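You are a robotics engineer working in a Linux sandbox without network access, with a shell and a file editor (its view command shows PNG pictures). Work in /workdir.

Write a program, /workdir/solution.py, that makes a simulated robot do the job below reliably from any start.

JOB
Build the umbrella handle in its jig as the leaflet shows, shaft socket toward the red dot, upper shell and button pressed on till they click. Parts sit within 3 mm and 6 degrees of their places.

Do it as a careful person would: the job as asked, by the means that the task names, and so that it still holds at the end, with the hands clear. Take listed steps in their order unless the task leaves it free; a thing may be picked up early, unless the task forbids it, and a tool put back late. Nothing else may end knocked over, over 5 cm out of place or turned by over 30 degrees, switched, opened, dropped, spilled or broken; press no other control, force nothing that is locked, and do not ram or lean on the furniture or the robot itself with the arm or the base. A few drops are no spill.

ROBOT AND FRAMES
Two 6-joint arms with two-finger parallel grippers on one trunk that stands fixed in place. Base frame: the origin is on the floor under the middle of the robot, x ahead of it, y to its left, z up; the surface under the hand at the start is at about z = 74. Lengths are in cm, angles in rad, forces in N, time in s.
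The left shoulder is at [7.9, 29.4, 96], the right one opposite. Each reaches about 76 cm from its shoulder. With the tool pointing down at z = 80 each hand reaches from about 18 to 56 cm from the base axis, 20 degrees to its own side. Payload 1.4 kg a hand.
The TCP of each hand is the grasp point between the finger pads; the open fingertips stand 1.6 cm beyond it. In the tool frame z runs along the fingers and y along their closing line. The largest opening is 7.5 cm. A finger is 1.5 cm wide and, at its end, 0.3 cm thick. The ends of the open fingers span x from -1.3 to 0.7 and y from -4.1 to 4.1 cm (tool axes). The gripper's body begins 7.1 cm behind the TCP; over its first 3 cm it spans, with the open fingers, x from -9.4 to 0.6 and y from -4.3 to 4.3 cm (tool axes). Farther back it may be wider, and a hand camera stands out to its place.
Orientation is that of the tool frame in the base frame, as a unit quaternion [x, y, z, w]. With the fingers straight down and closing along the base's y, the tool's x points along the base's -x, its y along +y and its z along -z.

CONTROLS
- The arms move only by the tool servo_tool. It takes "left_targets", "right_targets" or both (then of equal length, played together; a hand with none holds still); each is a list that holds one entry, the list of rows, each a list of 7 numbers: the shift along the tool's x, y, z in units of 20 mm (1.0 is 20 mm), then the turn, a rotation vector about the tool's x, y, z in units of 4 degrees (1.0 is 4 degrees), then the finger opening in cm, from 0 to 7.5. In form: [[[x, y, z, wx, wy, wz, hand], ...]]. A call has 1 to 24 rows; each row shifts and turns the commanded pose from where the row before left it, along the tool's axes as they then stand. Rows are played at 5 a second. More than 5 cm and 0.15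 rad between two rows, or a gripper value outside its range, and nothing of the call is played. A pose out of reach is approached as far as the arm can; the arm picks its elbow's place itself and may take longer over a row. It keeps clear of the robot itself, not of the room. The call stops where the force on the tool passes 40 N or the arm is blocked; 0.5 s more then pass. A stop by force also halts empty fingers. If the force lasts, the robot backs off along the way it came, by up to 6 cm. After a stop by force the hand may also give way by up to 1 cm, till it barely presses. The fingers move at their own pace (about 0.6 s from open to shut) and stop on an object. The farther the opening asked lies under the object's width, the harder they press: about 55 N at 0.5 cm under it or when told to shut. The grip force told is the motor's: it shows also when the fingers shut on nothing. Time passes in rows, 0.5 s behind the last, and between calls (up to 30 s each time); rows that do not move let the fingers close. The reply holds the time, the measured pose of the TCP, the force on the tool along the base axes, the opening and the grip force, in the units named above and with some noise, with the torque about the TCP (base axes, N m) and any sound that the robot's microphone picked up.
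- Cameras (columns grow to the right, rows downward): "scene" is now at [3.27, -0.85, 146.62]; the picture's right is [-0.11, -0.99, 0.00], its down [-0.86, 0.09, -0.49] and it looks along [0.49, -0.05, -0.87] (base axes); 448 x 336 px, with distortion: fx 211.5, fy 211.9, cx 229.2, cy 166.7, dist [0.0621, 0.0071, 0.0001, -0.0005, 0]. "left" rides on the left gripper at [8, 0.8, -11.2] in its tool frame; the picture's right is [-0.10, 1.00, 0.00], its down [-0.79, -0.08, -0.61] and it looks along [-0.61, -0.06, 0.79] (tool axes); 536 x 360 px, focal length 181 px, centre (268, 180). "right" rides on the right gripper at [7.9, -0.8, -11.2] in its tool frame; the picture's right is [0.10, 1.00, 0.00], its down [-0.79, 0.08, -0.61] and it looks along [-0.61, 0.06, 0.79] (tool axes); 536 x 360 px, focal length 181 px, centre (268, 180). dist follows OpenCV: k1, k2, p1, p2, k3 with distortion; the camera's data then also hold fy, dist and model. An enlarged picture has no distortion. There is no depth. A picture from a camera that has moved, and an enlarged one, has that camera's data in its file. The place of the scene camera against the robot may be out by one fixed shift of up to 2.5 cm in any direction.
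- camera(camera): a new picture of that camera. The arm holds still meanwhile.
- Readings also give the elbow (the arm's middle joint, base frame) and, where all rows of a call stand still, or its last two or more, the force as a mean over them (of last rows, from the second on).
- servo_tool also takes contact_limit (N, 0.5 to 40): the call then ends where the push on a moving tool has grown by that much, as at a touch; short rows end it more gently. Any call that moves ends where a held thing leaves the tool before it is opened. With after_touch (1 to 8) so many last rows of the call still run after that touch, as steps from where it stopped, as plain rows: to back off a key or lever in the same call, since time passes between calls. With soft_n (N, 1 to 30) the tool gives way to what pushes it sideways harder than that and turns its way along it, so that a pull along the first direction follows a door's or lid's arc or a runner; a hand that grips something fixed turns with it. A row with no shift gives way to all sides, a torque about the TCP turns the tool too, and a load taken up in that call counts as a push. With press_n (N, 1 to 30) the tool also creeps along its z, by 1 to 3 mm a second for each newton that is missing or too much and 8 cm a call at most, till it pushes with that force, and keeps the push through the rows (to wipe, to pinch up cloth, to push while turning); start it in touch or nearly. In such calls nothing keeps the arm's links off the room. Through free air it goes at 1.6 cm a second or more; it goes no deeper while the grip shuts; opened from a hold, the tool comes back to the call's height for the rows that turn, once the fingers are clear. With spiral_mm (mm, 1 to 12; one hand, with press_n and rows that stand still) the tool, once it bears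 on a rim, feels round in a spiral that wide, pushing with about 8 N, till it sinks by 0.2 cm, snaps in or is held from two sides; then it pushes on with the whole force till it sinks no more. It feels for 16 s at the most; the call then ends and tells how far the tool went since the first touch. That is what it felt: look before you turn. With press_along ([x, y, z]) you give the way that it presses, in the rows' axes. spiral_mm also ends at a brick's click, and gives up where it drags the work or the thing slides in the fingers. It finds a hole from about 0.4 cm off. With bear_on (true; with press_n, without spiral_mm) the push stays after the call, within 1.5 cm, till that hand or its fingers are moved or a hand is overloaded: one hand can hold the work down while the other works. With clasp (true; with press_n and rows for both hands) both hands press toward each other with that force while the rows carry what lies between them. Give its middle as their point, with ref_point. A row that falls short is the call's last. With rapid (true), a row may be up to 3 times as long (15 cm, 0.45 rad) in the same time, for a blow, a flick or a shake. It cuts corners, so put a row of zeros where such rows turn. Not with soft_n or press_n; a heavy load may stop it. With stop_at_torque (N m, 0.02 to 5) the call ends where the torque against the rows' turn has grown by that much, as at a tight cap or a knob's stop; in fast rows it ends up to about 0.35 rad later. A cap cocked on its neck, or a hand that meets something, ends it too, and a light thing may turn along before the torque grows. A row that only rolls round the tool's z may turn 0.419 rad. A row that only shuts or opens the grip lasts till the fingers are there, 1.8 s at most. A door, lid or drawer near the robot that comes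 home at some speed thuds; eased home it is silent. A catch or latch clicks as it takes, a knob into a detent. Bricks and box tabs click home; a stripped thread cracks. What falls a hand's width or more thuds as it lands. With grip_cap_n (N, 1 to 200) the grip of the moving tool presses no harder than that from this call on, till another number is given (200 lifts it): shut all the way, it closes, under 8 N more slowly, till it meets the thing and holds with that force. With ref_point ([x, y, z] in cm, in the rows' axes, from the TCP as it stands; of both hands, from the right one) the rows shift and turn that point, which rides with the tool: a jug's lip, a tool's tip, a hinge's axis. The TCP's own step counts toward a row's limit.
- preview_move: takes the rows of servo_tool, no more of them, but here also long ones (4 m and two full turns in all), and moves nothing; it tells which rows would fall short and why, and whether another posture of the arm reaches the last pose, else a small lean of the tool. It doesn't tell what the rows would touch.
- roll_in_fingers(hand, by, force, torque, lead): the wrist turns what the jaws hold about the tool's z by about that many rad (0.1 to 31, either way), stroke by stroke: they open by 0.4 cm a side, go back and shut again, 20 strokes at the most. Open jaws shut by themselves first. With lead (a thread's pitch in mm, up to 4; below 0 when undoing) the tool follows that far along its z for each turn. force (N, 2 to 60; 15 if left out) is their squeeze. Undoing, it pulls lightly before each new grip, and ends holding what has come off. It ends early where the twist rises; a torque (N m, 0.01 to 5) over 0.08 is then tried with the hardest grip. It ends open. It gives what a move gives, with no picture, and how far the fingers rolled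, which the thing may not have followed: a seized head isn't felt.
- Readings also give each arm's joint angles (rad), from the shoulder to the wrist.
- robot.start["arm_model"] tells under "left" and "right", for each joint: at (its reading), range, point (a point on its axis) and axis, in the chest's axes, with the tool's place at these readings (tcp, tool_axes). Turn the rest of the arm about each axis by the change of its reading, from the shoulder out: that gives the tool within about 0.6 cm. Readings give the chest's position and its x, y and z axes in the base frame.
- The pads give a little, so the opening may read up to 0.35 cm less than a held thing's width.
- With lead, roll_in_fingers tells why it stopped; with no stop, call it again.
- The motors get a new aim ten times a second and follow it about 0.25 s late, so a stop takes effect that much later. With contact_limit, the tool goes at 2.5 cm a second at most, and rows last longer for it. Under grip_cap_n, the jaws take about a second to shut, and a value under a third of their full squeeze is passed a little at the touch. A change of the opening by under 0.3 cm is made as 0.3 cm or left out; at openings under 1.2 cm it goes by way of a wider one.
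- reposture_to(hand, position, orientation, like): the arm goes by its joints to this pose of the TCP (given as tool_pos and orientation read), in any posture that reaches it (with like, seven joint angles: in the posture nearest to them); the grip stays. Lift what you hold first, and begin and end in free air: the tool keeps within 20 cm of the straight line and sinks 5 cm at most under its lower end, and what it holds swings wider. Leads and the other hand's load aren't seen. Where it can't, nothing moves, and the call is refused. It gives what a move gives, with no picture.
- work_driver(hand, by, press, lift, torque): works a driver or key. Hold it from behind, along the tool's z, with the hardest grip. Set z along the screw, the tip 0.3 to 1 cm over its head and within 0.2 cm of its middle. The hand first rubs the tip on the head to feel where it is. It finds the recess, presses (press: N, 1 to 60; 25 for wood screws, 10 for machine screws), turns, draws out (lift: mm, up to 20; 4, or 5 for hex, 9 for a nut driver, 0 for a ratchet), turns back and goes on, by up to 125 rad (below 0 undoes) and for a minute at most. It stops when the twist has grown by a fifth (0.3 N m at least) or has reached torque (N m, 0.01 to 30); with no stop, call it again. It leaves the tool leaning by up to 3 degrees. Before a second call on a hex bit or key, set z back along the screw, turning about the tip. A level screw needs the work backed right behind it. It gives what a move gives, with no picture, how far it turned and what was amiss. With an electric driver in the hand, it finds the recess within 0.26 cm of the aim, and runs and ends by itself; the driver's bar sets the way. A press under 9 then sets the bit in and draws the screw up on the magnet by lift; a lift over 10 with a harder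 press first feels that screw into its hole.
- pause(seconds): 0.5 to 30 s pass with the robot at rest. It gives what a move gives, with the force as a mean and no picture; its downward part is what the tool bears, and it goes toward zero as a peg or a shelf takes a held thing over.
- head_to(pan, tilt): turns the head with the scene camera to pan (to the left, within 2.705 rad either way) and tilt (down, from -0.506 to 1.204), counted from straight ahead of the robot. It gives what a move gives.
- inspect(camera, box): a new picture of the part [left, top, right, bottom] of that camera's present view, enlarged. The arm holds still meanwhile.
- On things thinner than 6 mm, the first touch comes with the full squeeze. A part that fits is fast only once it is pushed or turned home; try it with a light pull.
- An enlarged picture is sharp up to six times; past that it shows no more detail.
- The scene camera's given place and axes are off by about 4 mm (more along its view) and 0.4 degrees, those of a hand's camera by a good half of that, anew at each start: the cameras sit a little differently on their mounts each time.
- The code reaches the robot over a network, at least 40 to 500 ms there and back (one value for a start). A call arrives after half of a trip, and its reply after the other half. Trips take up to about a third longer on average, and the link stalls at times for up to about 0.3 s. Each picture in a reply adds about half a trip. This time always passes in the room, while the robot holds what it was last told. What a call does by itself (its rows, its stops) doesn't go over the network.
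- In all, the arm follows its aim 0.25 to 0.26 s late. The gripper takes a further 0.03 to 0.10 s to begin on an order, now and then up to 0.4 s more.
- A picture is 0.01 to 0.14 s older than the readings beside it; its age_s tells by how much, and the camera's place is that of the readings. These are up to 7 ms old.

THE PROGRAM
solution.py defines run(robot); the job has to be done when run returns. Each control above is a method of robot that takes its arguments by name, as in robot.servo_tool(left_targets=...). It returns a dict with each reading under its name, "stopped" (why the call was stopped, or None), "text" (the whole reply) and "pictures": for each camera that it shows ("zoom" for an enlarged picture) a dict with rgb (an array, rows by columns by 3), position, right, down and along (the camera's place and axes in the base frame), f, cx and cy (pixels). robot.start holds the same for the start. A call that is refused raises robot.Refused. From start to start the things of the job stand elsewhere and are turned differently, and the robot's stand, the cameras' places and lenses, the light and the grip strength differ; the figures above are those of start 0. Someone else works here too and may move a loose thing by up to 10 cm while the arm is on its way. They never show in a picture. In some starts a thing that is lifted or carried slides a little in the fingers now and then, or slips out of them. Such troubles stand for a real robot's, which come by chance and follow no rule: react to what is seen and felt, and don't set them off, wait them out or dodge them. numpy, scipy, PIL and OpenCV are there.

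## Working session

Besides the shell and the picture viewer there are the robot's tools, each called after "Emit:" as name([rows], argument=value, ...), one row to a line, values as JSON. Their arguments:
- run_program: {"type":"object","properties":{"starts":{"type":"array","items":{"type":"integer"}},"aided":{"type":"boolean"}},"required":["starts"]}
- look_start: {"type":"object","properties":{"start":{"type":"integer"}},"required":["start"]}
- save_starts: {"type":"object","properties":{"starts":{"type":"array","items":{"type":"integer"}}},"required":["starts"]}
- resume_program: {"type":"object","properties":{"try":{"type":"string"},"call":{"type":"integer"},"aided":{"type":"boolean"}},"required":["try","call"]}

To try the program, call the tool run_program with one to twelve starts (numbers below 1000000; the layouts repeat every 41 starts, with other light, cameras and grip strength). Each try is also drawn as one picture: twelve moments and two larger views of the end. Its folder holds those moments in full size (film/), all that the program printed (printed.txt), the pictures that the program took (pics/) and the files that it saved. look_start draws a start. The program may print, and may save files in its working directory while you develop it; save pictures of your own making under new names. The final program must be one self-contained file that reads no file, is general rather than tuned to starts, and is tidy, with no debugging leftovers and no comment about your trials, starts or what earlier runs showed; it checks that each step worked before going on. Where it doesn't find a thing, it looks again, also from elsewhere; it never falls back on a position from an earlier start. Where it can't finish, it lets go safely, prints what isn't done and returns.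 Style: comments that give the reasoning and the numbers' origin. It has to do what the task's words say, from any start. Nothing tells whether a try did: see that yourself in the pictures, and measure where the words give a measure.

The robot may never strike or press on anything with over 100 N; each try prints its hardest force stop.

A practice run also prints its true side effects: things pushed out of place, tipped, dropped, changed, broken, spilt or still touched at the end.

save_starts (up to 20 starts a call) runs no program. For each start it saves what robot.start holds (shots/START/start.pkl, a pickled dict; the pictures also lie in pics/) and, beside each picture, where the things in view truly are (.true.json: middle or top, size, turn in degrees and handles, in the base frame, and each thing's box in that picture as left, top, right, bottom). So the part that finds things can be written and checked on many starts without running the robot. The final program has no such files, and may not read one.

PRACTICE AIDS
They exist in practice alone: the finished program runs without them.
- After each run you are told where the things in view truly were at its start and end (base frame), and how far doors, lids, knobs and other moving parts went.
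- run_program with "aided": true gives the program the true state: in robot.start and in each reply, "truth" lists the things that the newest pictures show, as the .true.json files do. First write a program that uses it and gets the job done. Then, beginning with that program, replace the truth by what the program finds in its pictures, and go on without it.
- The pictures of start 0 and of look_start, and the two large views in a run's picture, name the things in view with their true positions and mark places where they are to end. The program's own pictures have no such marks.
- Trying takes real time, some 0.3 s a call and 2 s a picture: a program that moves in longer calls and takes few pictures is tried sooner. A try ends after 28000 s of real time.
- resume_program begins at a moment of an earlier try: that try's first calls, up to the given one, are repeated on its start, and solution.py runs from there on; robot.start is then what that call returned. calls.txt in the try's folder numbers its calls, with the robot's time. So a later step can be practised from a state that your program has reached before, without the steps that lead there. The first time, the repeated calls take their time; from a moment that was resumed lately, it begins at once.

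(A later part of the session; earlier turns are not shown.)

```bash
cd /workdir; sed -n 1,520p dev/sol.py
```

```text
"""Builds the umbrella handle in its jig, part by part in the leaflet's order.

The arms' readings are off by millimetres and degrees, and the parts have about
a millimetre of play, so nothing is done by the readings alone. Each thing has a
shape whose edges are fitted to enlarged pictures. One Kalman filter turns these
fits into the poses of the things, the cameras and the true hands, and a part
goes in while it and its seat show in the same picture.

For each step the program chooses an arm and a grip, with a stop on the table if
no one grip will do. It takes the part, lowers it into its seat, presses it till
it clicks if it has to, and looks whether it sits. After a mishap it finds the
part again and tries another way.

Lengths are in cm, angles in rad and forces in N.
"""

import itertools

import cv2
import numpy as np
from scipy.spatial.transform import Rotation


# ----------------------------------------------------------------------------
# Poses (4 x 4 matrices; cm and rad)
# ----------------------------------------------------------------------------

def unit(v):
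    return v / np.maximum(np.linalg.norm(v, axis=-1, keepdims=True), 1e-12)


def skew(v):
    return np.array([[0, -v[2], v[1]], [v[2], 0, -v[0]], [-v[1], v[0], 0.0]])


def rot(vector):
    return cv2.Rodrigues(np.asarray(vector, float))[0]


def rot_vector(matrix):
    return Rotation.from_matrix(matrix).as_rotvec()


def pose(matrix=None, place=(0, 0, 0)):
    out = np.eye(4)
    out[:3, 3] = place
    if matrix is not None:
        out[:3, :3] = matrix
    return out


def shift(x=0.0, y=0.0, z=0.0):
    return pose(None, (x, y, z))


def turn(x=0.0, y=0.0, z=0.0):
    return pose(rot((x, y, z)))


def inverse(t):
    return pose(t[:3, :3].T, -t[:3, :3].T @ t[:3, 3])


def apply(t, points):
    return np.asarray(points) @ t[:3, :3].T + t[:3, 3]


def nudge(six):
    """The small motion [shift, rotation vector] as a pose."""
    return pose(rot(six[3:]), six[:3])


def between(a, b):
    """The motion from pose a to pose b in a's axes: a @ nudge(result) == b."""
    d = inverse(a) @ b
    return np.r_[d[:3, 3], rot_vector(d[:3, :3])]


def adjoint(t):
    """Carries a small motion from the axes of t into those that t is given in."""
    r = t[:3, :3]
    return np.block([[r, skew(t[:3, 3]) @ r], [np.zeros((3, 3)), r]])


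def yaw_of(t):
    return np.arctan2(t[1, 0] - t[0, 1], t[0, 0] + t[1, 1])


def tilt_of(t):
    return np.arccos(np.clip(t[2, 2], -1, 1))


# ----------------------------------------------------------------------------
# Shapes: unions of convex prisms, some with prisms cut out of them
# ----------------------------------------------------------------------------

class Prism:
    """A convex outline drawn out from z0 to z1 in its own frame.

    bevel is the radius of its edges: one for all, or (bottom, top, upright).
    """

    def __init__(self, outline, z0, z1, frame=np.eye(4), bevel=0.0, cuts=()):
        outline = np.asarray(outline, float)
        self.bevel, self.cuts = np.broadcast_to(bevel, 3), cuts
        self.low, self.high = (apply(frame, np.c_[outline, np.full(len(outline), z)])
                               for z in (z0, z1))
        self.axis = frame[:3, 2]
        self.sides = np.cross(unit(np.roll(self.low, -1, 0) - self.low), self.axis)
        self.sides *= np.sign(self.sides[0] @ (self.low[0] - self.low.mean(0)))
        self.normals = np.vstack([self.sides, self.axis, -self.axis])
        self.offsets = np.sum(self.normals * np.vstack([self.low, self.high[0], self.low[0]]), 1)

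    def depth(self, points):
        """Distance outside the nearest face; negative inside."""
        out = (points @ self.normals.T - self.offsets).max(1)
        for cut in self.cuts:
            out = np.maximum(out, -cut.depth(points))
        return out

    def span(self, origin, rays):
        """Where each line origin + t * ray enters and leaves the uncut prism."""
        rate = rays @ self.normals.T
        rate[np.abs(rate) < 1e-9] = 1e-9
        t = (self.offsets - self.normals @ origin) / rate
        return np.where(rate < 0, t, -np.inf).max(1), np.where(rate > 0, t, np.inf).min(1)

    def first_hit(self, origin, rays):
        """The t at which each line first meets material, or infinity."""
        near, far = self.span(origin, rays)
        holes = [cut.span(origin, rays) for cut in self.cuts]
        for enter, leave in holes * len(holes):
            near = np.where((enter <= near + 1e-6) & (leave > near), leave, near)
        return np.where((near < far - 1e-5) & (far > 0), near, np.inf)

    def edge_rows(self, spacing):
        """Points along all edges, as rows [point, tangent, normal 1, normal 2, bevel]."""
        rows = []
        ring = np.roll(self.low, -1, 0) - self.low
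        ends = np.r_[0, np.cumsum(np.linalg.norm(ring, axis=1))]
        count = int(np.ceil(ends[-1] / spacing))
        for along in (np.arange(count) + 0.5) * ends[-1] / count:
            i = np.searchsorted(ends, along) - 1
            for rim, cap, bevel in zip((self.low, self.high), (-self.axis, self.axis), self.bevel):
                point = rim[i] + unit(ring[i]) * (along - ends[i])
                rows.append(np.r_[point, unit(ring[i]), self.sides[i], cap, bevel])
        count = int(np.ceil(np.linalg.norm(self.high[0] - self.low[0]) / spacing))
        for i, (low, high) in enumerate(zip(self.low, self.high)):
            for part in (np.arange(count) + 0.5) / count:
                rows.append(np.r_[low + part * (high - low), self.axis,
                                  self.sides[i - 1], self.sides[i], self.bevel[2]])
        return rows


def rectangle(x0, x1, y0, y1):
    return [(x0, y0), (x1, y0), (x1, y1), (x0, y1)]


def circle(x, y, radius, corners=32, start=0.0):
    angles = start + np.arange(corners) * 2 * np.pi / corners
    return np.c_[x + radius * np.cos(angles), y + radius * np.sin(angles)]


def rounded(half_x, half_y, radius):
    arcs = []
    for quarter, (sx, sy) in enumerate(((1, 1), (-1, 1), (-1, -1), (1, -1))):
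        angles = (quarter + np.linspace(0, 1, 7)) * np.pi / 2
        arcs.append(np.c_[sx * (half_x - radius) + radius * np.cos(angles),
                          sy * (half_y - radius) + radius * np.sin(angles)])
    return np.vstack(arcs)


def box(x0, x1, y0, y1, z0, z1, **more):
    return Prism(rectangle(*sorted((x0, x1)), *sorted((y0, y1))), z0, z1, **more)


class Shape:
    """A rigid body: tells which of its edges a camera sees and what it hides.

    trusted picks, from an array of points, those whose edges are good to measure by.
    """

    def __init__(self, prisms, spacing, trusted=lambda points: True):
        self.prisms = prisms
        self.corners = np.vstack([np.vstack([p.low, p.high]) for p in prisms])
        self.low, self.high = self.corners.min(0), self.corners.max(0)
        self.middle = (self.low + self.high) / 2
        self.radius = np.linalg.norm(self.corners - self.middle, axis=1).max()
        rows = np.array([row for p in prisms for q in (p, *p.cuts) for row in q.edge_rows(spacing)])
        point, tangent, one, two = (rows[:, i:i + 3] for i in (0, 3, 6, 9))
        # Faces that meet at under 25 degrees are facets of one round surface.
        smooth = np.sum(one * two, 1) > 0.9
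        # Of the four quarters round a true edge, one or three hold material;
        # edges that are buried or cut away fail this test.
        into_two, into_one = unit(np.cross(tangent, one)), unit(np.cross(tangent, two))
        into_two *= np.sign(np.sum(into_two * two, 1))[:, None]
        into_one *= np.sign(np.sum(into_one * one, 1))[:, None]
        signs = np.array([(-1, -1), (-1, 1), (1, -1), (1, 1)])
        full = np.array([self.depth(point + 0.01 * (a * into_one + b * into_two)) < 0
                         for a, b in signs]).T
        convex, concave = full.sum(1) == 1, full.sum(1) == 3
        outward = np.where(convex[:, None], -signs[full.argmax(1)], signs[full.argmin(1)])
        on_skin = (self.depth(point - 0.01 * one) < 0) & (self.depth(point + 0.01 * one) > 0)
        outward[smooth] = 1
        keep = np.where(smooth, on_skin, convex | concave) & trusted(point)
        self.point, self.tangent = point[keep], tangent[keep]
        self.one, self.two = (one * outward[:, :1])[keep], (two * outward[:, 1:])[keep]
        self.smooth, self.concave = smooth[keep], (concave & ~smooth)[keep]
        self.bevel = np.where(convex & ~smooth, rows[:, 12], 0)[keep]

    def depth(self, points):
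        return np.min([p.depth(points) for p in self.prisms], 0)

    def gap(self, points, most):
        """The depth of the points within most of the bounding box; of the others, their distance from it."""
        out = np.maximum(self.low - points, points - self.high).max(-1)
        near = out < most
        out[near] = self.depth(points[near])
        return out

    def first_hit(self, origin, rays):
        return np.min([p.first_hit(origin, rays) for p in self.prisms], 0)

    def edges_from(self, eye):
        """The edge points seen from eye, their tangents, outward normals and kind."""
        sight = unit(eye - self.point)
        facing_one, facing_two = np.sum(self.one * sight, 1), np.sum(self.two * sight, 1)
        contour = ((facing_one > 0) != (facing_two > 0)) & ~self.concave
        crease = (np.minimum(facing_one, facing_two) > 0.15) & ~self.smooth
        take = contour | crease
        sight, contour, tangent = sight[take], contour[take], self.tangent[take]
        one, two, corner = self.one[take], self.two[take], self.point[take]
        middle = unit(one + two)
        across = unit(np.cross(tangent, sight))
        across *= np.where(np.sum(across * middle, 1) < 0, -1, 1)[:, None]
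        # A rounded edge shows where its little cylinder turns away from the eye.
        axis = -(one + two) / (1 + np.sum(one * two, 1))[:, None]
        point = corner + self.bevel[take, None] * (axis + np.where(contour[:, None], across, middle))
        probe = corner + 0.02 * np.where(contour[:, None], across, middle)
        hit = self.first_hit(eye, probe - eye)
        seen = hit > 0.995
        kind = np.where(contour, np.where(np.isinf(hit), OUTLINE, STEP), CREASE)
        return point[seen], tangent[seen], across[seen], kind[seen]


# An outline has the background behind it, a step more of the same body.
OUTLINE, STEP, CREASE = range(3)


# ----------------------------------------------------------------------------
# The things of the job. Sizes are those of the parts themselves, in cm. Each
# has z = 0 at its foot and +x toward the red dot once it is in its place.
# ----------------------------------------------------------------------------

TABLE = 74.0
# Frames that lay a prism's axis along x (outline in y, z) or y (outline in x, z).
ALONG_X = pose(np.array([[0, 0, 1], [1, 0, 0], [0, 1, 0]]))
ALONG_Y = pose(np.array([[1, 0, 0], [0, 0, 1], [0, 1, 0]]))

# Colours relative to the bare table's, which cancels light and colour cast:
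# the middle and spread of log(red / green), log(blue / green), log(brightness).
BARE = (0, 0, 0), (0.02, 0.035, 0.25)
GREY = (-0.08, 0.14, -0.3), (0.035, 0.05, 0.3)
BLUE = (-0.5, 0.7, -0.8), (0.22, 0.2, 0.6)
CREAM = (0.015, -0.12, -0.15), (0.03, 0.05, 0.4)
BLACK = (-0.03, 0.08, -1.3), (0.08, 0.15, 0.3)
YELLOW = (0.16, -0.95, -0.3), (0.08, 0.35, 0.4)
STEEL = (-0.035, 0.12, -0.35), (0.03, 0.05, 0.45)
WHITE = (-0.03, 0.12, 0.1), (0.03, 0.045, 0.3)
PAPER = (-0.025, 0.1, 0.2), (0.03, 0.04, 0.25)
RED = (0.85, 0.08, -0.8), (0.25, 0.2, 0.5)


class Part(Shape):
    """A shape with a name and colour; turns says how often it repeats about z (0: round).

    Turned end for end about x = pivot, it is most easily mistaken for itself.
    """

    def __init__(self, name, colour, prisms, spacing, turns=1, pivot=0.0, **more):
        super().__init__(prisms, spacing, **more)
        self.name, self.colour, self.turns = name, colour, turns
        self.twin = shift(2 * pivot) @ turn(z=np.pi)
        # The shape by which it hides other things and stands in the way.
        self.solid = self


def tube(x, outer, inner, z0, z1, **more):
    return Prism(circle(x, 0, outer), z0, z1, cuts=[Prism(circle(x, 0, inner), z0, z1)], **more)


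def mirrored(x0, x1, y0, y1, z0, z1):
    return [box(x0, x1, side * y0, side * y1, z0, z1, bevel=0.04) for side in (1, -1)]


# The jig's z = 0 is the top of its plate. Its polished sides mirror the table,
# so only the edges from there up can be seen.
JIG_PLATE = 1.0
RED_DOT = (7.05, 1.25, 0.0)
JIG = Part('jig', GREY, [
    box(-8.48, 8.48, -3.56, 3.56, -0.09, -0.06),
    box(4.68, 5.4, -1.2, 1.2, -0.08, 0.57, bevel=0.06),
    box(-6.8, -4.68, -1.2, 1.2, -0.08, 0.35, bevel=0.06),
    Prism(circle(*RED_DOT[:2], 0.5), -0.08, 0.02),
    Prism(circle(-7.33, 2.5, 0.54, 6, np.pi / 6), -0.08, 0.26),
    Prism(circle(7.33, -2.5, 0.54, 6, np.pi / 6), -0.08, 0.26),
    *mirrored(2.43, 3.59, 1.97, 2.59, -0.08, 0.76),
    *mirrored(-3.59, -2.43, 1.97, 2.59, -0.08, 0.76)], 0.2)
JIG.solid = Shape([box(-8.48, 8.48, -3.56, 3.56, -JIG_PLATE, -0.06), *JIG.prisms[1:]], 1.0)

LOWER = Part('lower shell', BLUE, [
    Prism(rounded(4.6, 1.895, 0.7), 0, 1.37, bevel=(0.35, 0.08, 0), cuts=[
        Prism(rounded(4.35, 1.68, 0.57), 0.33, 1.37),
        box(-4.6, -4.35, -0.45, 0.45, 0.33, 1.37),
        box(4.35, 4.6, -0.75, 0.75, 0.68, 1.37)]),
    Prism(circle(-0.3, 0, 0.3, 24), 0.2, 2.38, bevel=0.12),
    box(-3.35, -3.1, -1.7, 1.7, 0.2, 1.09, bevel=0.05),
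    box(-1.82, -1.57, -1.7, 1.7, 0.2, 1.09, bevel=0.05),
    *mirrored(-3.1, -1.82, 0.96, 1.15, 0.2, 1.09),
    *mirrored(-0.89, 0.29, 0.76, 0.95, 0.2, 1.67),
    *mirrored(1.66, 1.94, 0.8, 1.7, 0.2, 1.09),
    *mirrored(1.94, 4.19, 1.06, 1.24, 0.2, 1.09)], 0.15)

SOCKET = Part('shaft socket', CREAM, [
    box(-1.7, -1.3, -1, 1, 0, 2, bevel=0.08),
    box(0.055, 0.465, -1, 1, 0, 2, bevel=0.08),
    Prism(circle(0, 1, 0.705), -1.6, 1.71, ALONG_X, 0.08,
          cuts=[Prism(circle(0, 1, 0.5), 0.5, 1.71, ALONG_X)])], 0.1, pivot=-0.62)

EYE = Part('strap eye', BLACK, [
    box(0.775, 1.57, -0.895, 0.895, 0, 0.98, bevel=0.08),
    box(-0.2, 0.9, -0.4, 0.4, 0, 0.97, bevel=0.08),
    tube(-0.68, 0.895, 0.435, 0, 0.97, bevel=0.08)], 0.1)

BLOCK = Part('lock block', YELLOW, [box(-0.595, 0.595, -0.897, 0.897, 0, 1.68, bevel=0.07)], 0.08, turns=2)

# The coil is taken as the tube that it winds round.
SPRING = Part('spring', STEEL, [tube(0, 0.506, 0.423, 0.02, 0.91, bevel=0.04)], 0.06, turns=0)

CATCH = Part('catch', WHITE, [
    box(-1.303, 0.303, -0.703, 0.703, 0.01, 1, bevel=0.055, cuts=[Prism(circle(-0.5, 0, 0.347, 24), 0, 1)]),
    Prism([(0.2, -0.535), (1.295, -0.205), (1.295, 0.205), (0.2, 0.535)], 0.01, 0.99, bevel=0.055)],
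    0.08, pivot=-0.5)

UPPER = Part('upper shell', BLUE, [
    Prism(rounded(4.6, 1.89, 0.68), 0.05, 1.6, bevel=(0.05, 0.37, 0), cuts=[
        Prism(rounded(4.37, 1.67, 0.5), 0, 1.37),
        box(4.37, 4.6, -0.74, 0.74, 0, 0.71)]),
    tube(-0.3, 1.21, 0.93, 1.4, 2.0, bevel=0.02)], 0.15)

BUTTON = Part('button', RED, [Prism(circle(0, 0, 0.894), 0.04, 1.13, bevel=(0.08, 0.1, 0))], 0.08, turns=0)

# The leaflet is an A3 sheet on a stand; its frame is the middle of its lower edge.
LEAFLET = Part('leaflet', PAPER, [Prism([(0, 0), (19.3, 0), (15.2, 26.3)], -21.2, 21.2, ALONG_X)], 0.5,
               trusted=lambda p: p[:, 1] < 0.58 * p[:, 2] + 0.1)


def finger(side):
    """One finger in tool axes, moved so that its pad lies in y = 0."""
    flip = np.diag([1, side, 1, 1.0])
    back = Prism([(-0.5, 1.6), (-2.62, -1), (-4.8, -3), (-9.4, -6), (-9.4, 1.6)], 0, 3.1, flip @ ALONG_Y)
    blade = [(0, 1.6), (0.283, 1.6), (0.763, -1.09), (0.763, -6.5), (0, -6.5)]
    root = [(0, -1.09), (0.763, -1.09), (3.025, -6.5), (0, -6.5)]
    prisms = [Prism(outline, -9.4, 0.6, flip @ ALONG_X, cuts=[back]) for outline in (blade, root)]
    # Only the tip and the straight front are modelled closely enough to measure by.
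    return Shape(prisms, 0.08, lambda p: (p[:, 2] > -1) | ((p[:, 2] > -2.6) & (p[:, 0] > 0)))


FINGERS = {side: finger(side) for side in (1, -1)}


class Grip:
    """A way to take a part: the jaws close round (x, 0), across it or end to end.

    tips is the fingertips' height over the part's foot. lift is how far over
    its seat the part is let go, so that the fingers stay clear of the shell.
    """

    def __init__(self, x, width, tips, lift, end_to_end=False):
        self.x, self.width, self.tips, self.lift = x, width, tips, lift
        self.yaw = np.pi / 2 * end_to_end

    def hand(self, yaw, pitch):
        """The hand's pose in the part's frame; pitch leans the hand toward its camera."""
        lean = turn(y=-pitch) @ np.diag([-1, 1, -1, 1.0])
        pad = apply(lean, PAD)
        lowest = pad[:, 2].min()
        middle = pad[pad[:, 2] < lowest + 0.5, 0].mean()
        return shift(self.x) @ turn(z=self.yaw + yaw) @ shift(-middle, 0, self.tips - lowest) @ lean


# Points on the end of a pad in tool axes: 1.05 cm wide at the tip, the back at 45 degrees.
PAD = np.array([(x, 0, z) for z in np.arange(1.6, 0, -0.05) for x in np.arange(0.6, z - 2.06, -0.05)])


class Step:
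    """One step of the leaflet: part goes onto base at seat.

    entry is the height over the seat at which it first may touch something;
    with one_rim, there is no other height at which it can get stuck. A part
    that clicks is first pressed on while held, with up to that many newtons.
    """

    def __init__(self, part, base, seat, entry, grips, one_rim=False, clicks=0):
        self.part, self.base, self.seat = part, base, shift(*seat)
        self.entry, self.grips, self.one_rim, self.clicks = entry, grips, one_rim, clicks


STEPS = [
    Step(LOWER, JIG, (0, 0, 0), 0.75, [Grip(0, 3.8, 0.4, 0)]),
    Step(SOCKET, LOWER, (3.75, 0, 0.38), 0.75, [Grip(0, 3.4, 1.0, 0.05, True), Grip(0.26, 2, 1.05, 0.25)]),
    Step(EYE, LOWER, (-5.03, 0, 0.38), 1.0, [Grip(-0.8, 1.8, 0.3, 0)]),
    Step(BLOCK, LOWER, (-2.46, 0, 0.38), 0.75, [Grip(0, 1.8, 0.9, 0.3), Grip(0, 1.2, 0.9, 0.3, True)]),
    Step(SPRING, LOWER, (-0.3, 0, 0.38), 2.0, [Grip(0, 1.05, 0.25, 1.25)], one_rim=True),
    Step(CATCH, LOWER, (0.2, 0, 1.28), 1.1, [Grip(-0.5, 1.4, 0.35, 0.25)], one_rim=True),
    Step(UPPER, LOWER, (0, 0, 1.33), 0.7, [Grip(0, 3.8, 0.4, 0)], clicks=24),
    Step(BUTTON, UPPER, (-0.3, 0, 1.58), 0.42, [Grip(0, 1.8, 0.6, 0.1)], clicks=14)]


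def diameters(centre, width, frame=np.eye(4), count=8):
    """The pinches across something round, whose axis is the frame's z."""
    return [(centre, frame[:3, :3] @ (np.cos(a), np.sin(a), 0), width) for a in np.arange(count) * np.pi / count]


# Where else a part can be pinched to fetch or right it: middle, closing line and width.
X, Y, Z = np.eye(3)
PINCHES = {
    LOWER: [((x, 0, 0.85), Y, 3.8) for x in (-3, -1.5, 0, 1.5, 3)] + diameters((-0.3, 0, 2.15), 0.6),
    SOCKET: [((x, 0, 1), line, 2) for x in (-1.5, 0.26) for line in (Y, Z)] + [((0, 0, 1), X, 3.4)]
            + diameters((1.2, 0, 1), 1.4, ALONG_X, 6),
    EYE: [((1.17, 0, 0.7), Y, 1.8), ((0, 0, 0.7), X, 3.15), ((1.17, 0, 0.5), Z, 1), ((-0.68, 0, 0.5), Z, 1)]
         + diameters((-0.68, 0, 0.7), 1.8),
    BLOCK: [((0, 0, z), line, width) for z in (0.85, 1.2) for line, width in ((X, 1.2), (Y, 1.8))]
           + [((0, 0, 0.85), Z, 1.7)],
    SPRING: diameters((0, 0, 0.6), 1.05, count=16),
    CATCH: [((-0.5, 0, 0.7), Y, 1.4), ((0, 0, 0.7), X, 2.6), ((-0.2, 0, 0.5), Z, 1)],
    UPPER: [((x, 0, 0.8), Y, 3.8) for x in (-3, -1.5, 0, 1.5, 3)] + diameters((-0.3, 0, 1.95), 2.42),
    BUTTON: diameters((0, 0, 0.75), 1.8, count=16) + [((0, 0, 0.6), Z, 1.1)]}


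def resting(part, x=0.0, y=0.0):
    """The part rolled about x or y by so many quarter turns, lying with its middle over the origin."""
    rolled = turn(x * np.pi / 2, y * np.pi / 2)
    return shift(*-apply(rolled, part.middle)[:2], -apply(rolled, part.corners)[:, 2].min()) @ rolled


# How else than upright a part may come to rest after a fall, as far as it looks different then.
TUMBLED = {part: [resting(part, *turns) for turns in ways] for part, ways in {
    LOWER: [(1, 0)], SOCKET: [(0, -1)], EYE: [(1, 0)], BLOCK: [(0, 1), (1, 0)], SPRING: [(1, 0)],
    CATCH: [(1, 0)], UPPER: [(1, 0), (2, 0)], BUTTON: [(1, 0)], JIG: []}.items()}
# These are the same upside down.
REVERSIBLE = (SOCKET, EYE, BLOCK, SPRING, CATCH)


# ----------------------------------------------------------------------------
# Vision: finds a shape by its edges and colour, and fits its pose to the edges
# ----------------------------------------------------------------------------

# Brightness and two colour differences; colour counts double, as shadows have none.
CHANNELS = np.float32([[1 / 3, 1 / 3, 1 / 3], [1.41, 0, -1.41], [0.82, -1.63, 0.82]])

# Added to all pixel values, so that the grain in black does not pass for colour.
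DARK = 4.0


def sample(image, pixels):
    pixels = np.float32(pixels)
    shape = pixels.shape[:-1] + image.shape[2:]
    pixels = pixels.reshape(len(pixels), -1, 2)
    return cv2.remap(image, pixels, None, cv2.INTER_LINEAR,
                     borderMode=cv2.BORDER_REPLICATE).reshape(shape)


def blur(image, sigma):
    return cv2.GaussianBlur(image, (0, 0), sigma)


class Picture:
    """A picture without distortion; to be searched, its colours are divided by the bare table's."""

    def __init__(self, colours, f, centre):
        self.colours, self.f, self.centre = np.float32(colours), f, np.asarray(centre, float)
        self.size = np.array(colours.shape[1::-1])
        self.smooth = blur(self.colours, 0.7)
        self.tone = self.smooth @ CHANNELS.T
        self.cache = {}

    def project(self, points):
        # centre counts from the picture's corner, pixel numbers from a pixel's middle.
        return self.f * points[..., :2] / np.maximum(points[..., 2:], 0.1) + self.centre - 0.5

    def rays(self, pixels):
        flat = (np.asarray(pixels) + 0.5 - self.centre) / self.f
        return np.concatenate([flat, np.ones_like(flat[..., :1])], -1)

    def holds(self, pixels, margin=3):
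        return np.all((pixels > margin) & (pixels < self.size - 1 - margin), -1)

    def divided_by(self, colour):
        return Picture((self.colours + DARK) / colour, self.f, self.centre)

    def shrunk(self, scale):
        """The picture made smaller by about this factor, in steps of root two."""
        step = int(round(-2 * np.log2(scale)))
        if step <= 0:
            return self
        if step not in self.cache:
            scale = 2 ** (-step / 2)
            small = cv2.resize(self.colours, None, fx=scale, fy=scale, interpolation=cv2.INTER_AREA)
            self.cache[step] = Picture(small, self.f * scale, self.centre * scale)
        return self.cache[step]

    def likeness(self, colour):
        """For each pixel, from 0 to 1, how well it has this colour."""
        if colour not in self.cache:
            red, green, blue = np.moveaxis(np.log(self.smooth), 2, 0)
            found = np.dstack([red - green, blue - green, np.log(self.tone[..., 0])])
            off = np.sum(((found - np.float32(colour[0])) / np.float32(colour[1])) ** 2, 2)
            self.cache[colour] = 1 / (1 + (off / 4) ** 2)
        return self.cache[colour]
```

```bash
cd /workdir; sed -n 520,1000p dev/sol.py
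```

```text
        return self.cache[colour]

    def colourful(self):
        """1 where the colour is much stronger than any on the table, floor or paper."""
        return np.float32(np.linalg.norm(self.tone[..., 1:], axis=2) > 0.5 * self.tone[..., 0])

    def roughness(self):
        """Round each pixel, by what share the brightness changes from one pixel to the next."""
        if 'roughness' not in self.cache:
            light = np.log(self.tone[..., 0])
            self.cache['roughness'] = blur(np.hypot(*np.gradient(light)), 2.5)
        return self.cache['roughness']

    def grain(self):
        """Edges as vectors at twice their normal's angle, of length 1 where they are plain."""
        if 'grain' not in self.cache:
            dx, dy = (cv2.Sobel(self.tone, -1, *order) / 8 for order in ((1, 0), (0, 1)))
            xx, xy, yy = (np.sum(a * b, 2) for a, b in ((dx, dx), (dx, dy), (dy, dy)))
            # A step of 2.5 % of the table's brightness a pixel counts half, less in the dark.
            full = xx + yy + 0.025 ** 2 * self.tone[..., 0]
            self.cache['grain'] = blur(np.dstack([(xx - yy) / full, 2 * xy / full]), 0.7)
        return self.cache['grain']


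class Edges:
    """The edge points of a shape at a pose (in camera axes) that show in a picture.

    others lists (shape, pose) of what may stand in front of it.
    """

    def __init__(self, picture, shape, where, others=()):
        points, tangents, outward, kinds = shape.edges_from(inverse(where)[:3, 3])
        pixels = picture.project(apply(where, points))
        along = unit(picture.project(apply(where, points + 0.01 * tangents)) - pixels)
        normals = along[:, ::-1] * (1, -1)
        out = picture.project(apply(where, points + 0.01 * outward)) - pixels
        normals *= np.where(np.sum(normals * out, 1) < 0, -1, 1)[:, None]
        depth = apply(where, points)[:, 2]
        keep = picture.holds(pixels) & (depth > 1)
        # Edges that something in front covers or nearly touches would mislead.
        for other, other_where in others:
            back = inverse(other_where)
            for aside in (-2.5, 2.5):
                rays = picture.rays(pixels + aside * normals) * depth[:, None]
                keep &= other.first_hit(back[:3, 3], rays @ back[:3, :3].T) > 0.998
        self.points, self.pixels, self.normals = points[keep], pixels[keep], normals[keep]
        self.outline = kinds[keep] == OUTLINE
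        # Creases show only by shading, so they count less.
        self.weights = np.where(kinds[keep] == CREASE, 0.4, 1.0)
        self.count, self.share = len(self.points), np.mean(keep) if len(keep) else 0.0


def image_motion(picture, where, points):
    """How each point's pixel moves with a small motion of the shape: n x 2 x 6."""
    seen = apply(where, points)
    by_shift = np.zeros((len(points), 2, 3))
    by_shift[:, 0, 0] = by_shift[:, 1, 1] = 1
    by_shift[:, :, 2] = -seen[:, :2] / seen[:, 2:]
    by_shift = picture.f / seen[:, 2, None, None] * by_shift @ where[:3, :3]
    return np.concatenate([by_shift, np.cross(points[:, None], by_shift)], 2)


def coarse_view(picture, shape, where):
    """The picture at a size where the shape is 20 to 60 pixels in radius, by its own size."""
    return picture.shrunk(20 * shape.radius ** 0.5 * where[2, 3] / (picture.f * shape.radius))


def slide(picture, part, where, reach, others=(), on_table=False):
    """Slides the part's edges over the picture by up to reach cm: the best score and pose.

    The score adds how well edges run along the part's and how the colour
    changes across its outline, each from 0 to 1.
    """
    edges = Edges(picture, part, where, others)
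    if edges.count < 15 or not edges.outline.any():
        return -1.0, where
    low = np.floor(edges.pixels.min(0)).astype(int) - 3
    high = np.ceil(edges.pixels.max(0)).astype(int) + 4
    kernel = np.zeros((*(high - low)[::-1], 4), np.float32)

    def mark(pixels, channel, values):
        np.add.at(kernel[..., channel], tuple((np.round(pixels).astype(int) - low).T[::-1]), values)

    nx, ny = edges.normals.T
    weights = edges.weights / edges.weights.sum()
    mark(edges.pixels, 0, weights * (nx * nx - ny * ny))
    mark(edges.pixels, 1, weights * 2 * nx * ny)
    rim, out = edges.pixels[edges.outline], edges.normals[edges.outline]
    mark(rim - 1.5 * out, 2, 0.6 / len(rim))
    mark(rim + 2.0 * out, 2, -0.3 / len(rim))
    mark(rim + 3.0 * out, 3, 0.4 * on_table / len(rim))
    layers = [*np.moveaxis(picture.grain(), 2, 0), picture.likeness(part.colour), picture.likeness(BARE)]
    room = int(np.ceil(reach * picture.f / where[2, 3]))
    start, end = np.maximum(low - room, 0), np.minimum(high + room, picture.size)
    area = np.dstack([layer[start[1]:end[1], start[0]:end[0]] for layer in layers])
    area = np.pad(area, [*zip((start - low + room)[::-1], (high + room - end)[::-1]), (0, 0)])
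    scores = cv2.matchTemplate(area, kernel, cv2.TM_CCORR)
    # A slight pull toward the expected place settles ties.
    steps = np.arange(-room, room + 1)
    scores -= 0.05 * (steps[:, None] ** 2 + steps ** 2) / room ** 2
    row, column = np.unravel_index(scores.argmax(), scores.shape)
    middle = apply(where, part.middle)
    moved = picture.rays(picture.project(middle) + (steps[column], steps[row]))
    return scores[row, column], pose(rot(np.cross(unit(middle), unit(moved)))) @ where


def find_edges(picture, edges, reach, colour=None):
    """Looks across each edge point for the likeliest edge: its offset in pixels and strength."""
    steps = np.arange(-reach - 2, reach + 2.01, 0.5)
    lines = edges.pixels[:, None] + steps[:, None] * edges.normals[:, None]
    along = edges.normals[:, None, ::-1] * (1.5, -1.5)
    tone = sum(sample(picture.tone, lines + side * along) for side in (-1, 0, 1)) / 3
    slope = np.linalg.norm(tone[:, 3:] - tone[:, :-3], axis=2) / 1.5
    strength = (slope / np.sqrt(tone[:, 3:, 0] + tone[:, :-3, 0]) * 1.4)[:, 1:-1]
    places = (steps[3:] + steps[:-3])[1:-1] / 2
    peaks = (slope[:, 1:-1] >= slope[:, :-2]) & (slope[:, 1:-1] > slope[:, 2:])
    merit = peaks * np.sqrt(strength) * np.exp(-0.5 * (places / (0.7 * reach)) ** 2)
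    if colour:
        like = sample(picture.likeness(colour), lines)
        merit *= 0.4 + edges.outline[:, None] * np.maximum(like[:, :-5] - like[:, 5:], 0)
    each, best = np.arange(len(merit)), merit.argmax(1)
    before, at, after = (slope[each, best + i] for i in range(3))
    offset = places[best] + 0.25 * (before - after) / np.minimum(before - 2 * at + after, -1e-9)
    return np.clip(offset, -reach - 1, reach + 1), strength[each, best] * peaks[each, best]


class Fit:
    """The pose that best agrees with the edges in some pictures and with what was expected.

    views lists (picture, shape, its pose in the fitted frame, others in front).
    pose and covariance are the result; support is the share of the edges that
    were found where they should be, and colour how much of the rim has the part's.
    """

    def __init__(self, views, start, expected, covariance, reaches):
        self.pose, self.covariance = start, covariance
        self.support = self.colour = self.share = 0.0
        belief = np.linalg.inv(covariance)
        for reach in reaches:
            found = [self.measure(*view, reach) for view in views]
            if min(edges.count for edges, _, _ in found) < 15:
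                self.support = 0.0
                return
            for width in np.maximum(0.7 * reach * 0.7 ** np.arange(4), 0.8):
                rows = [self.compare(view[0], view[2], *more) for view, more in zip(views, found)]
                motion, miss, weights, clear = (np.concatenate(column) for column in zip(*rows))
                # Neighbouring edge points share their errors: a view counts as
                # about 15 separate points, each good to half a pixel at best.
                trust = weights * clear / (1 + (miss / width) ** 2) ** 2
                trust *= 15 * len(views) / weights.sum() / (0.6 * width) ** 2
                normal = motion.T @ (motion * trust[:, None]) + belief
                pull = motion.T @ (trust * miss) + belief @ between(self.pose, expected)
                self.pose = self.pose @ nudge(np.linalg.solve(normal, pull))
        self.covariance = np.linalg.inv(normal)
        self.support = np.average(clear * (np.abs(miss) < 1.3), weights=weights)
        picture, shape, edges = *views[0][:2], found[0][0]
        self.share = edges.share
        if isinstance(shape, Part) and edges.outline.any():
            rim, out = edges.pixels[edges.outline], edges.normals[edges.outline]
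            self.colour = sample(picture.likeness(shape.colour), rim - 2 * out).mean()
            if shape is SPRING:
                # The jig's blocks are steel too, but smooth; 1.5 mm inside its rim a coil has light and dark turns.
                inside = rim - 0.15 * picture.f / self.pose[2, 3] * out
                self.support *= min(1, np.median(sample(picture.roughness(), inside)) / 0.05)

    def measure(self, picture, shape, offset, others, reach):
        edges = Edges(picture, shape, self.pose @ offset, others)
        if edges.count == 0:
            return edges, None, None
        shifts, strength = find_edges(picture, edges, reach, getattr(shape, 'colour', None))
        # Grain makes slopes of up to about 0.8 % of the table's brightness a pixel.
        clear = np.clip((strength - 0.008) / 0.012, 0, 1)
        return edges, edges.pixels + shifts[:, None] * edges.normals, clear

    def compare(self, picture, offset, edges, targets, clear):
        points = apply(offset, edges.points)
        motion = np.einsum('ni,nij->nj', edges.normals, image_motion(picture, self.pose, points))
        miss = np.sum((targets - picture.project(apply(self.pose, points))) * edges.normals, 1)
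        return motion, miss, edges.weights, clear


def fit_part(picture, part, start, expected, covariance, others=()):
    """Fits from a start that slide gave, whose pixels may be larger than the picture's."""
    coarse = picture.f / coarse_view(picture, part, start).f
    reaches = [r for r in (12, 8, 5) if r < 3.5 * coarse] + [3, 2, 2]
    return Fit([(picture, part, np.eye(4), others)], start, expected, covariance, reaches)


def search_near(picture, part, expected, covariance, slack, others):
    """Searches what the covariance allows, up to three standard deviations, and fits with slack added."""
    small = coarse_view(picture, part, expected)
    root = np.linalg.cholesky(covariance)
    motion = image_motion(small, expected, part.corners) @ root
    drift = motion.mean(0)
    # The two ways in which the outline may change most, other than by sliding.
    _, sizes, ways = np.linalg.svd((motion - drift).reshape(-1, 6) / len(motion) ** 0.5, False)
    counts = np.minimum(4, (2.5 * sizes[:2] / 1.5).astype(int))
    grids = [np.arange(-count, count + 1) * 2.5 / (count + 0.5) for count in counts]
    reach = (3 * np.linalg.norm(drift, 2) + 2) * expected[2, 3] / small.f
    tries = []
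    for steps in itertools.product(*grids):
        score, where = slide(small, part, expected @ nudge(root @ (steps @ ways[:2])), reach, others)
        tries.append((score - 0.01 * np.dot(steps, steps), where))
    tries.sort(key=lambda entry: -entry[0])
    fits = [fit_part(picture, part, where, expected, covariance + slack, others) for _, where in tries[:2]]
    return max(fits, key=lambda fit: fit.support)


def landed(part, where, bodies):
    """The pose moved along the line of sight to where the part first rests on one of the bodies."""
    sight = unit(apply(where, part.middle))
    for depth in np.arange(-3, 2, 0.1):
        at = shift(*depth * sight) @ where
        if any(shape.gap(apply(inverse(place) @ at, part.point), 0).min() < -0.1 for shape, place in bodies):
            break
    return at


def search_leaning(picture, part, guesses, bodies):
    """The best match of a part that lies on the bodies, leaning off one of these poses: score and pose.

    The first of the poses is an upright one.
    """
    chance, small = np.random.default_rng(0), coarse_view(picture, part, guesses[0])

    def wobble(where, spread, reach):
        """Slides the part after a random turn about its middle; the larger it is, the less it can lean."""
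        lean = turn(*chance.normal(0, spread / part.radius ** 0.5, 3))
        return slide(small, part, where @ shift(*part.middle) @ lean @ shift(*-part.middle), reach)

    tries = [wobble(guesses[i % len(guesses)], 0.5, 0.4 + 0.3 * part.radius) for i in range(1500)]
    found = []
    for score, where in sorted(tries, key=lambda entry: -entry[0])[:12]:
        for spread in np.geomspace(0.3, 0.06, 50):
            score, where = max((score, where), wobble(where, spread, 0.2), key=lambda entry: entry[0])
        sight = np.r_[unit(inverse(where)[:3, 3]), 0, 0, 0]
        covariance = 0.2 ** 2 * np.eye(6) + np.outer(sight, sight)
        where = fit_part(picture, part, where, where, covariance).pose
        # Its distance is told either by its size or by what it lies on.
        for start in (where, landed(part, where, bodies)):
            fit = fit_part(picture, part, start, start, 0.2 ** 2 * np.eye(6), bodies)
            # The few edges of a part that is mostly hidden match too easily.
            found.append((score * fit.support * min(1, 1.5 * fit.share), fit.pose))
    # Of matches that are about as good, one that lies flat on a face is the likelier.
    return max(found, key=lambda entry: entry[0] * np.abs(guesses[0][:3, 2] @ entry[1][:3, :3]).max() ** 0.5)


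def commonest_colour(rgb):
    """The colour round which most of these pixels cluster."""
    logs = np.log(np.reshape(rgb, (-1, 3)) + DARK)
    logs = np.c_[logs[:, 0] - logs[:, 1], logs[:, 2] - logs[:, 1], logs[:, 1]]
    middle = np.median(logs, 0)
    for width in np.repeat([0.08, 0.04, 0.025], 4):
        weights = np.exp(-0.5 * np.sum(((logs - middle) / (width, width, 0.25)) ** 2, 1))
        middle = np.average(logs, 0, weights + 1e-12)
    return np.exp(middle[2] + np.array([middle[0], 0, middle[1]]))


def main_colours(rgb, count):
    """The commonest colours of these pixels, one after the other."""
    rgb = np.reshape(rgb, (-1, 3))
    for _ in range(count):
        if len(rgb):
            colour = commonest_colour(rgb)
            yield colour
            rgb = rgb[np.ptp(np.log((rgb + DARK) / colour), axis=1) > 0.08]


def stitch(tiles):
    """Joins enlargements from one camera place into one picture: rgb, f and centre."""
    f = max(tile['f'] for tile in tiles)
    corners = [f * (np.array(corner) - (tile['cx'], tile['cy'])) / tile['f']
               for tile in tiles for corner in ((0, 0), tile['rgb'].shape[1::-1])]
    centre, size = -np.min(corners, 0), np.ptp(corners, axis=0).astype(int)
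    total = np.full((*size[::-1], 4), 1e-6, np.float32)
    for tile in tiles:
        # Exposure differs from tile to tile, so they fade into each other.
        weight = np.outer(*(np.bartlett(n + 2)[1:-1] for n in tile['rgb'].shape[:2]))[..., None]
        scale = f / tile['f']
        offset = centre - 0.5 + scale * (0.5 - np.array([tile['cx'], tile['cy']]))
        total += cv2.warpAffine(np.float32(np.dstack([tile['rgb'] * weight, weight])),
                                np.c_[scale * np.eye(2), offset], tuple(size))
    return total[..., :3] / total[..., 3:], f, centre


class TableView:
    """A picture laid out on a grid over the table; camera is its pose in the base frame."""

    CELL = 0.2
    GRID = np.dstack(np.meshgrid(np.arange(10, 90, CELL), np.arange(-80, 80, CELL), indexing='ij'))

    def __init__(self, picture, camera, level):
        self.picture, self.camera, self.level = picture, camera, level
        self.bare = self.lay_out(picture.likeness(BARE), 0)

    @classmethod
    def lookup(cls, chart, points):
        cells = np.round((points[:, :2] - cls.GRID[0, 0]) / cls.CELL).astype(int)
        return chart[tuple(np.clip(cells, 0, np.array(chart.shape) - 1).T)]

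    def lay_out(self, image, height):
        """What the image shows over each cell at this height above the table."""
        points = np.dstack([self.GRID, np.full(self.GRID.shape[:2], self.level + height)])
        pixels = self.picture.project(apply(inverse(self.camera), points))
        return sample(image, pixels) * self.picture.holds(pixels)

    @classmethod
    def distance_to(cls, shape, where):
        """For each cell, how far it is from the ground that a shape covers."""
        cells = np.int32((apply(where, shape.corners)[:, 1::-1] - cls.GRID[0, 0, ::-1]) / cls.CELL)
        outside = cv2.fillConvexPoly(np.ones(cls.GRID.shape[:2], np.uint8), cv2.convexHull(cells), 0)
        return cv2.distanceTransform(outside, cv2.DIST_L2, 5) * cls.CELL

    def hidden_by(self, shape, where):
        """For each cell, whether a shape stands between it and the camera."""
        back, cells = inverse(where), self.GRID.reshape(-1, 2)
        eye = apply(back, self.camera[:3, 3])
        hits = shape.first_hit(eye, apply(back, np.c_[cells, np.full(len(cells), self.level)]) - eye)
        return hits.reshape(self.bare.shape) < 1

    def blobs(self, part, allowed, on_table, count):
        """Places where a patch has the part's colour and size, and on the table has bare top round it."""
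        like = self.lay_out(self.picture.likeness(part.colour), part.high[2] * 0.6)
        size = part.radius / self.CELL
        merit = (blur(like, 0.4 * size) - blur(like, size)) * allowed
        if on_table:
            merit *= blur(self.bare, size + 4)
        places = []
        while len(places) < count and merit.max() > 0.005:
            places.append(self.GRID[np.unravel_index(merit.argmax(), merit.shape)])
            merit[np.linalg.norm(self.GRID - places[-1], axis=2) < 0.7 * part.radius + 0.5] = 0
        return places

    def search(self, part, rests, allowed, others):
        """The best match of the part in one of its resting poses: score, pose and which rest."""
        back = inverse(self.camera)
        places, best = self.blobs(part, allowed, True, 5), (0.0, None, None)
        for rest in rests:
            tries = []
            turns = part.turns if rest[2, 2] > 0.9 else 1
            # Turned in steps that move the rim by about 4 pixels of the coarse view.
            count = int(28 * part.radius ** 0.5 / turns) if turns else 1
            for place, yaw in itertools.product(places, np.arange(count) * 2 * np.pi / count / max(turns, 1)):
                guess = back @ shift(*place, self.level) @ turn(z=yaw) @ rest
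                small = coarse_view(self.picture, part, guess)
                tries.append(slide(small, part, guess, 0.4 + 0.3 * part.radius, others, True))
            starts = [where for _, where in sorted(tries, key=lambda entry: -entry[0])[:4]]
            for where in starts + [where @ part.twin for where in starts[:2] if part.turns == 1]:
                # The camera's distance from it may be out by 3 %; on the table it lies flat.
                sight = np.r_[unit(inverse(where)[:3, 3]), 0, 0, 0] * 0.03 * where[2, 3]
                upright = np.r_[0, 0, 0, (self.camera @ where)[2, :3]] * 0.2
                covariance = (np.diag(np.repeat([0.3, 0.02], 3)) ** 2
                              + np.outer(sight, sight) + np.outer(upright, upright))
                fit = fit_part(self.picture, part, where, where, covariance, others)
                small = coarse_view(self.picture, part, where)
                score = slide(small, part, fit.pose, 0.05, others, True)[0] * fit.support
                # Upside down a part has much the same outline, but it seldom lands that way.
                score *= 0.9 if rest[2, 2] < -0.9 else 1
                if score > best[0]:
                    best = score, self.camera @ fit.pose, rest
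        return best


# ----------------------------------------------------------------------------
# Belief: one Kalman filter over the arms' errors, the cameras and all things
# ----------------------------------------------------------------------------

class Belief:
    """Holds the joint covariance of its members' errors."""

    def __init__(self):
        self.members, self.covariance = [], np.zeros((0, 0))

    def enrol(self, member, spread):
        old = len(self.covariance)
        self.members.append(member)
        self.covariance = np.pad(self.covariance, (0, len(spread)))
        self.loosen(slice(old, old + len(spread)), spread)
        return slice(old, old + len(spread))

    def loosen(self, slot, spread, keep=1.0):
        """Keeps a share of the errors in a slot, and adds new ones."""
        self.covariance[slot] *= keep
        self.covariance[:, slot] *= keep
        self.covariance[slot, slot] += np.diag(np.square(spread))

    def relate(self, base, frame):
        """The pose of frame in base, and how it changes with all errors."""
        (base_pose, base_slope), (frame_pose, frame_slope) = base.locate(), frame.locate()
        where = inverse(base_pose) @ frame_pose
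        return where, frame_slope - adjoint(inverse(where)) @ base_slope

    def expect(self, base, frame):
        """The pose of frame in base, with its covariance."""
        where, slope = self.relate(base, frame)
        return where, slope @ self.covariance @ slope.T + 1e-7 * np.eye(6)

    def accept(self, base, frame, fit, slack=0.0):
        """Takes over a fit that began from expect(base, frame), its covariance widened by slack."""
        expected, prior = self.expect(base, frame)
        gain = self.covariance @ self.relate(base, frame)[1].T @ np.linalg.inv(prior)
        share = prior @ np.linalg.inv(prior + slack)
        target = expected @ nudge(share @ between(expected, fit.pose))
        self.covariance -= gain @ share @ (prior + slack - fit.covariance) @ (gain @ share).T
        self.covariance = (self.covariance + self.covariance.T) / 2
        # Repeated, because a first correction may be too large to be linear.
        for _ in range(3):
            step = gain @ between(self.relate(base, frame)[0], target)
            for member in self.members:
                member.correct(step[member.slot])


class Frame:
    """Something that keeps an uncertain pose in a parent frame (None: the robot's base)."""

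    def __init__(self, belief, parent=None, local=np.eye(4), spread=np.zeros(6)):
        self.belief, self.parent, self.local = belief, parent, local
        self.slot = belief.enrol(self, spread)

    def locate(self):
        where, slope = np.eye(4), np.zeros((6, len(self.belief.covariance)))
        if self.parent:
            where, slope = self.parent.locate()
        slope = adjoint(inverse(self.local)) @ slope
        slope[:, self.slot] += np.eye(6)
        return where @ self.local, slope

    @property
    def pose(self):
        return self.parent.pose @ self.local if self.parent else self.local

    def correct(self, step):
        self.local = self.local @ nudge(step)

    def loosen(self, spread):
        self.belief.loosen(self.slot, spread)

    def restart(self, parent, local, spread):
        """Forgets what was known of it."""
        self.parent, self.local = parent, local
        self.belief.loosen(self.slot, spread, keep=0.0)

    def turn_over(self, change):
        """Takes other axes on the same body."""
        self.local = self.local @ change
        carry = np.eye(len(self.belief.covariance))
        carry[self.slot, self.slot] = adjoint(inverse(change))
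        self.belief.covariance = carry @ self.belief.covariance @ carry.T

    def hand_over(self, parent):
        """Moves with a new parent from now on, from where it is."""
        self.local, slope = self.belief.relate(parent, self)
        change = np.eye(slope.shape[1])
        change[self.slot] = slope
        self.parent, self.belief.covariance = parent, change @ self.belief.covariance @ change.T


# ----------------------------------------------------------------------------
# Arms
# ----------------------------------------------------------------------------

class Trouble(Exception):
    """A step did not go as planned, and is worth another try."""


class Lost(Exception):
    """The job cannot go on."""


def nearest_rotation(matrix):
    return Rotation.from_matrix(matrix).as_matrix()


def camera_pose(picture):
    axes = np.c_[picture['right'], picture['down'], picture['along']]
    return pose(nearest_rotation(axes), picture['position'])


def raised(poses, height):
    return shift(z=height) @ poses
```

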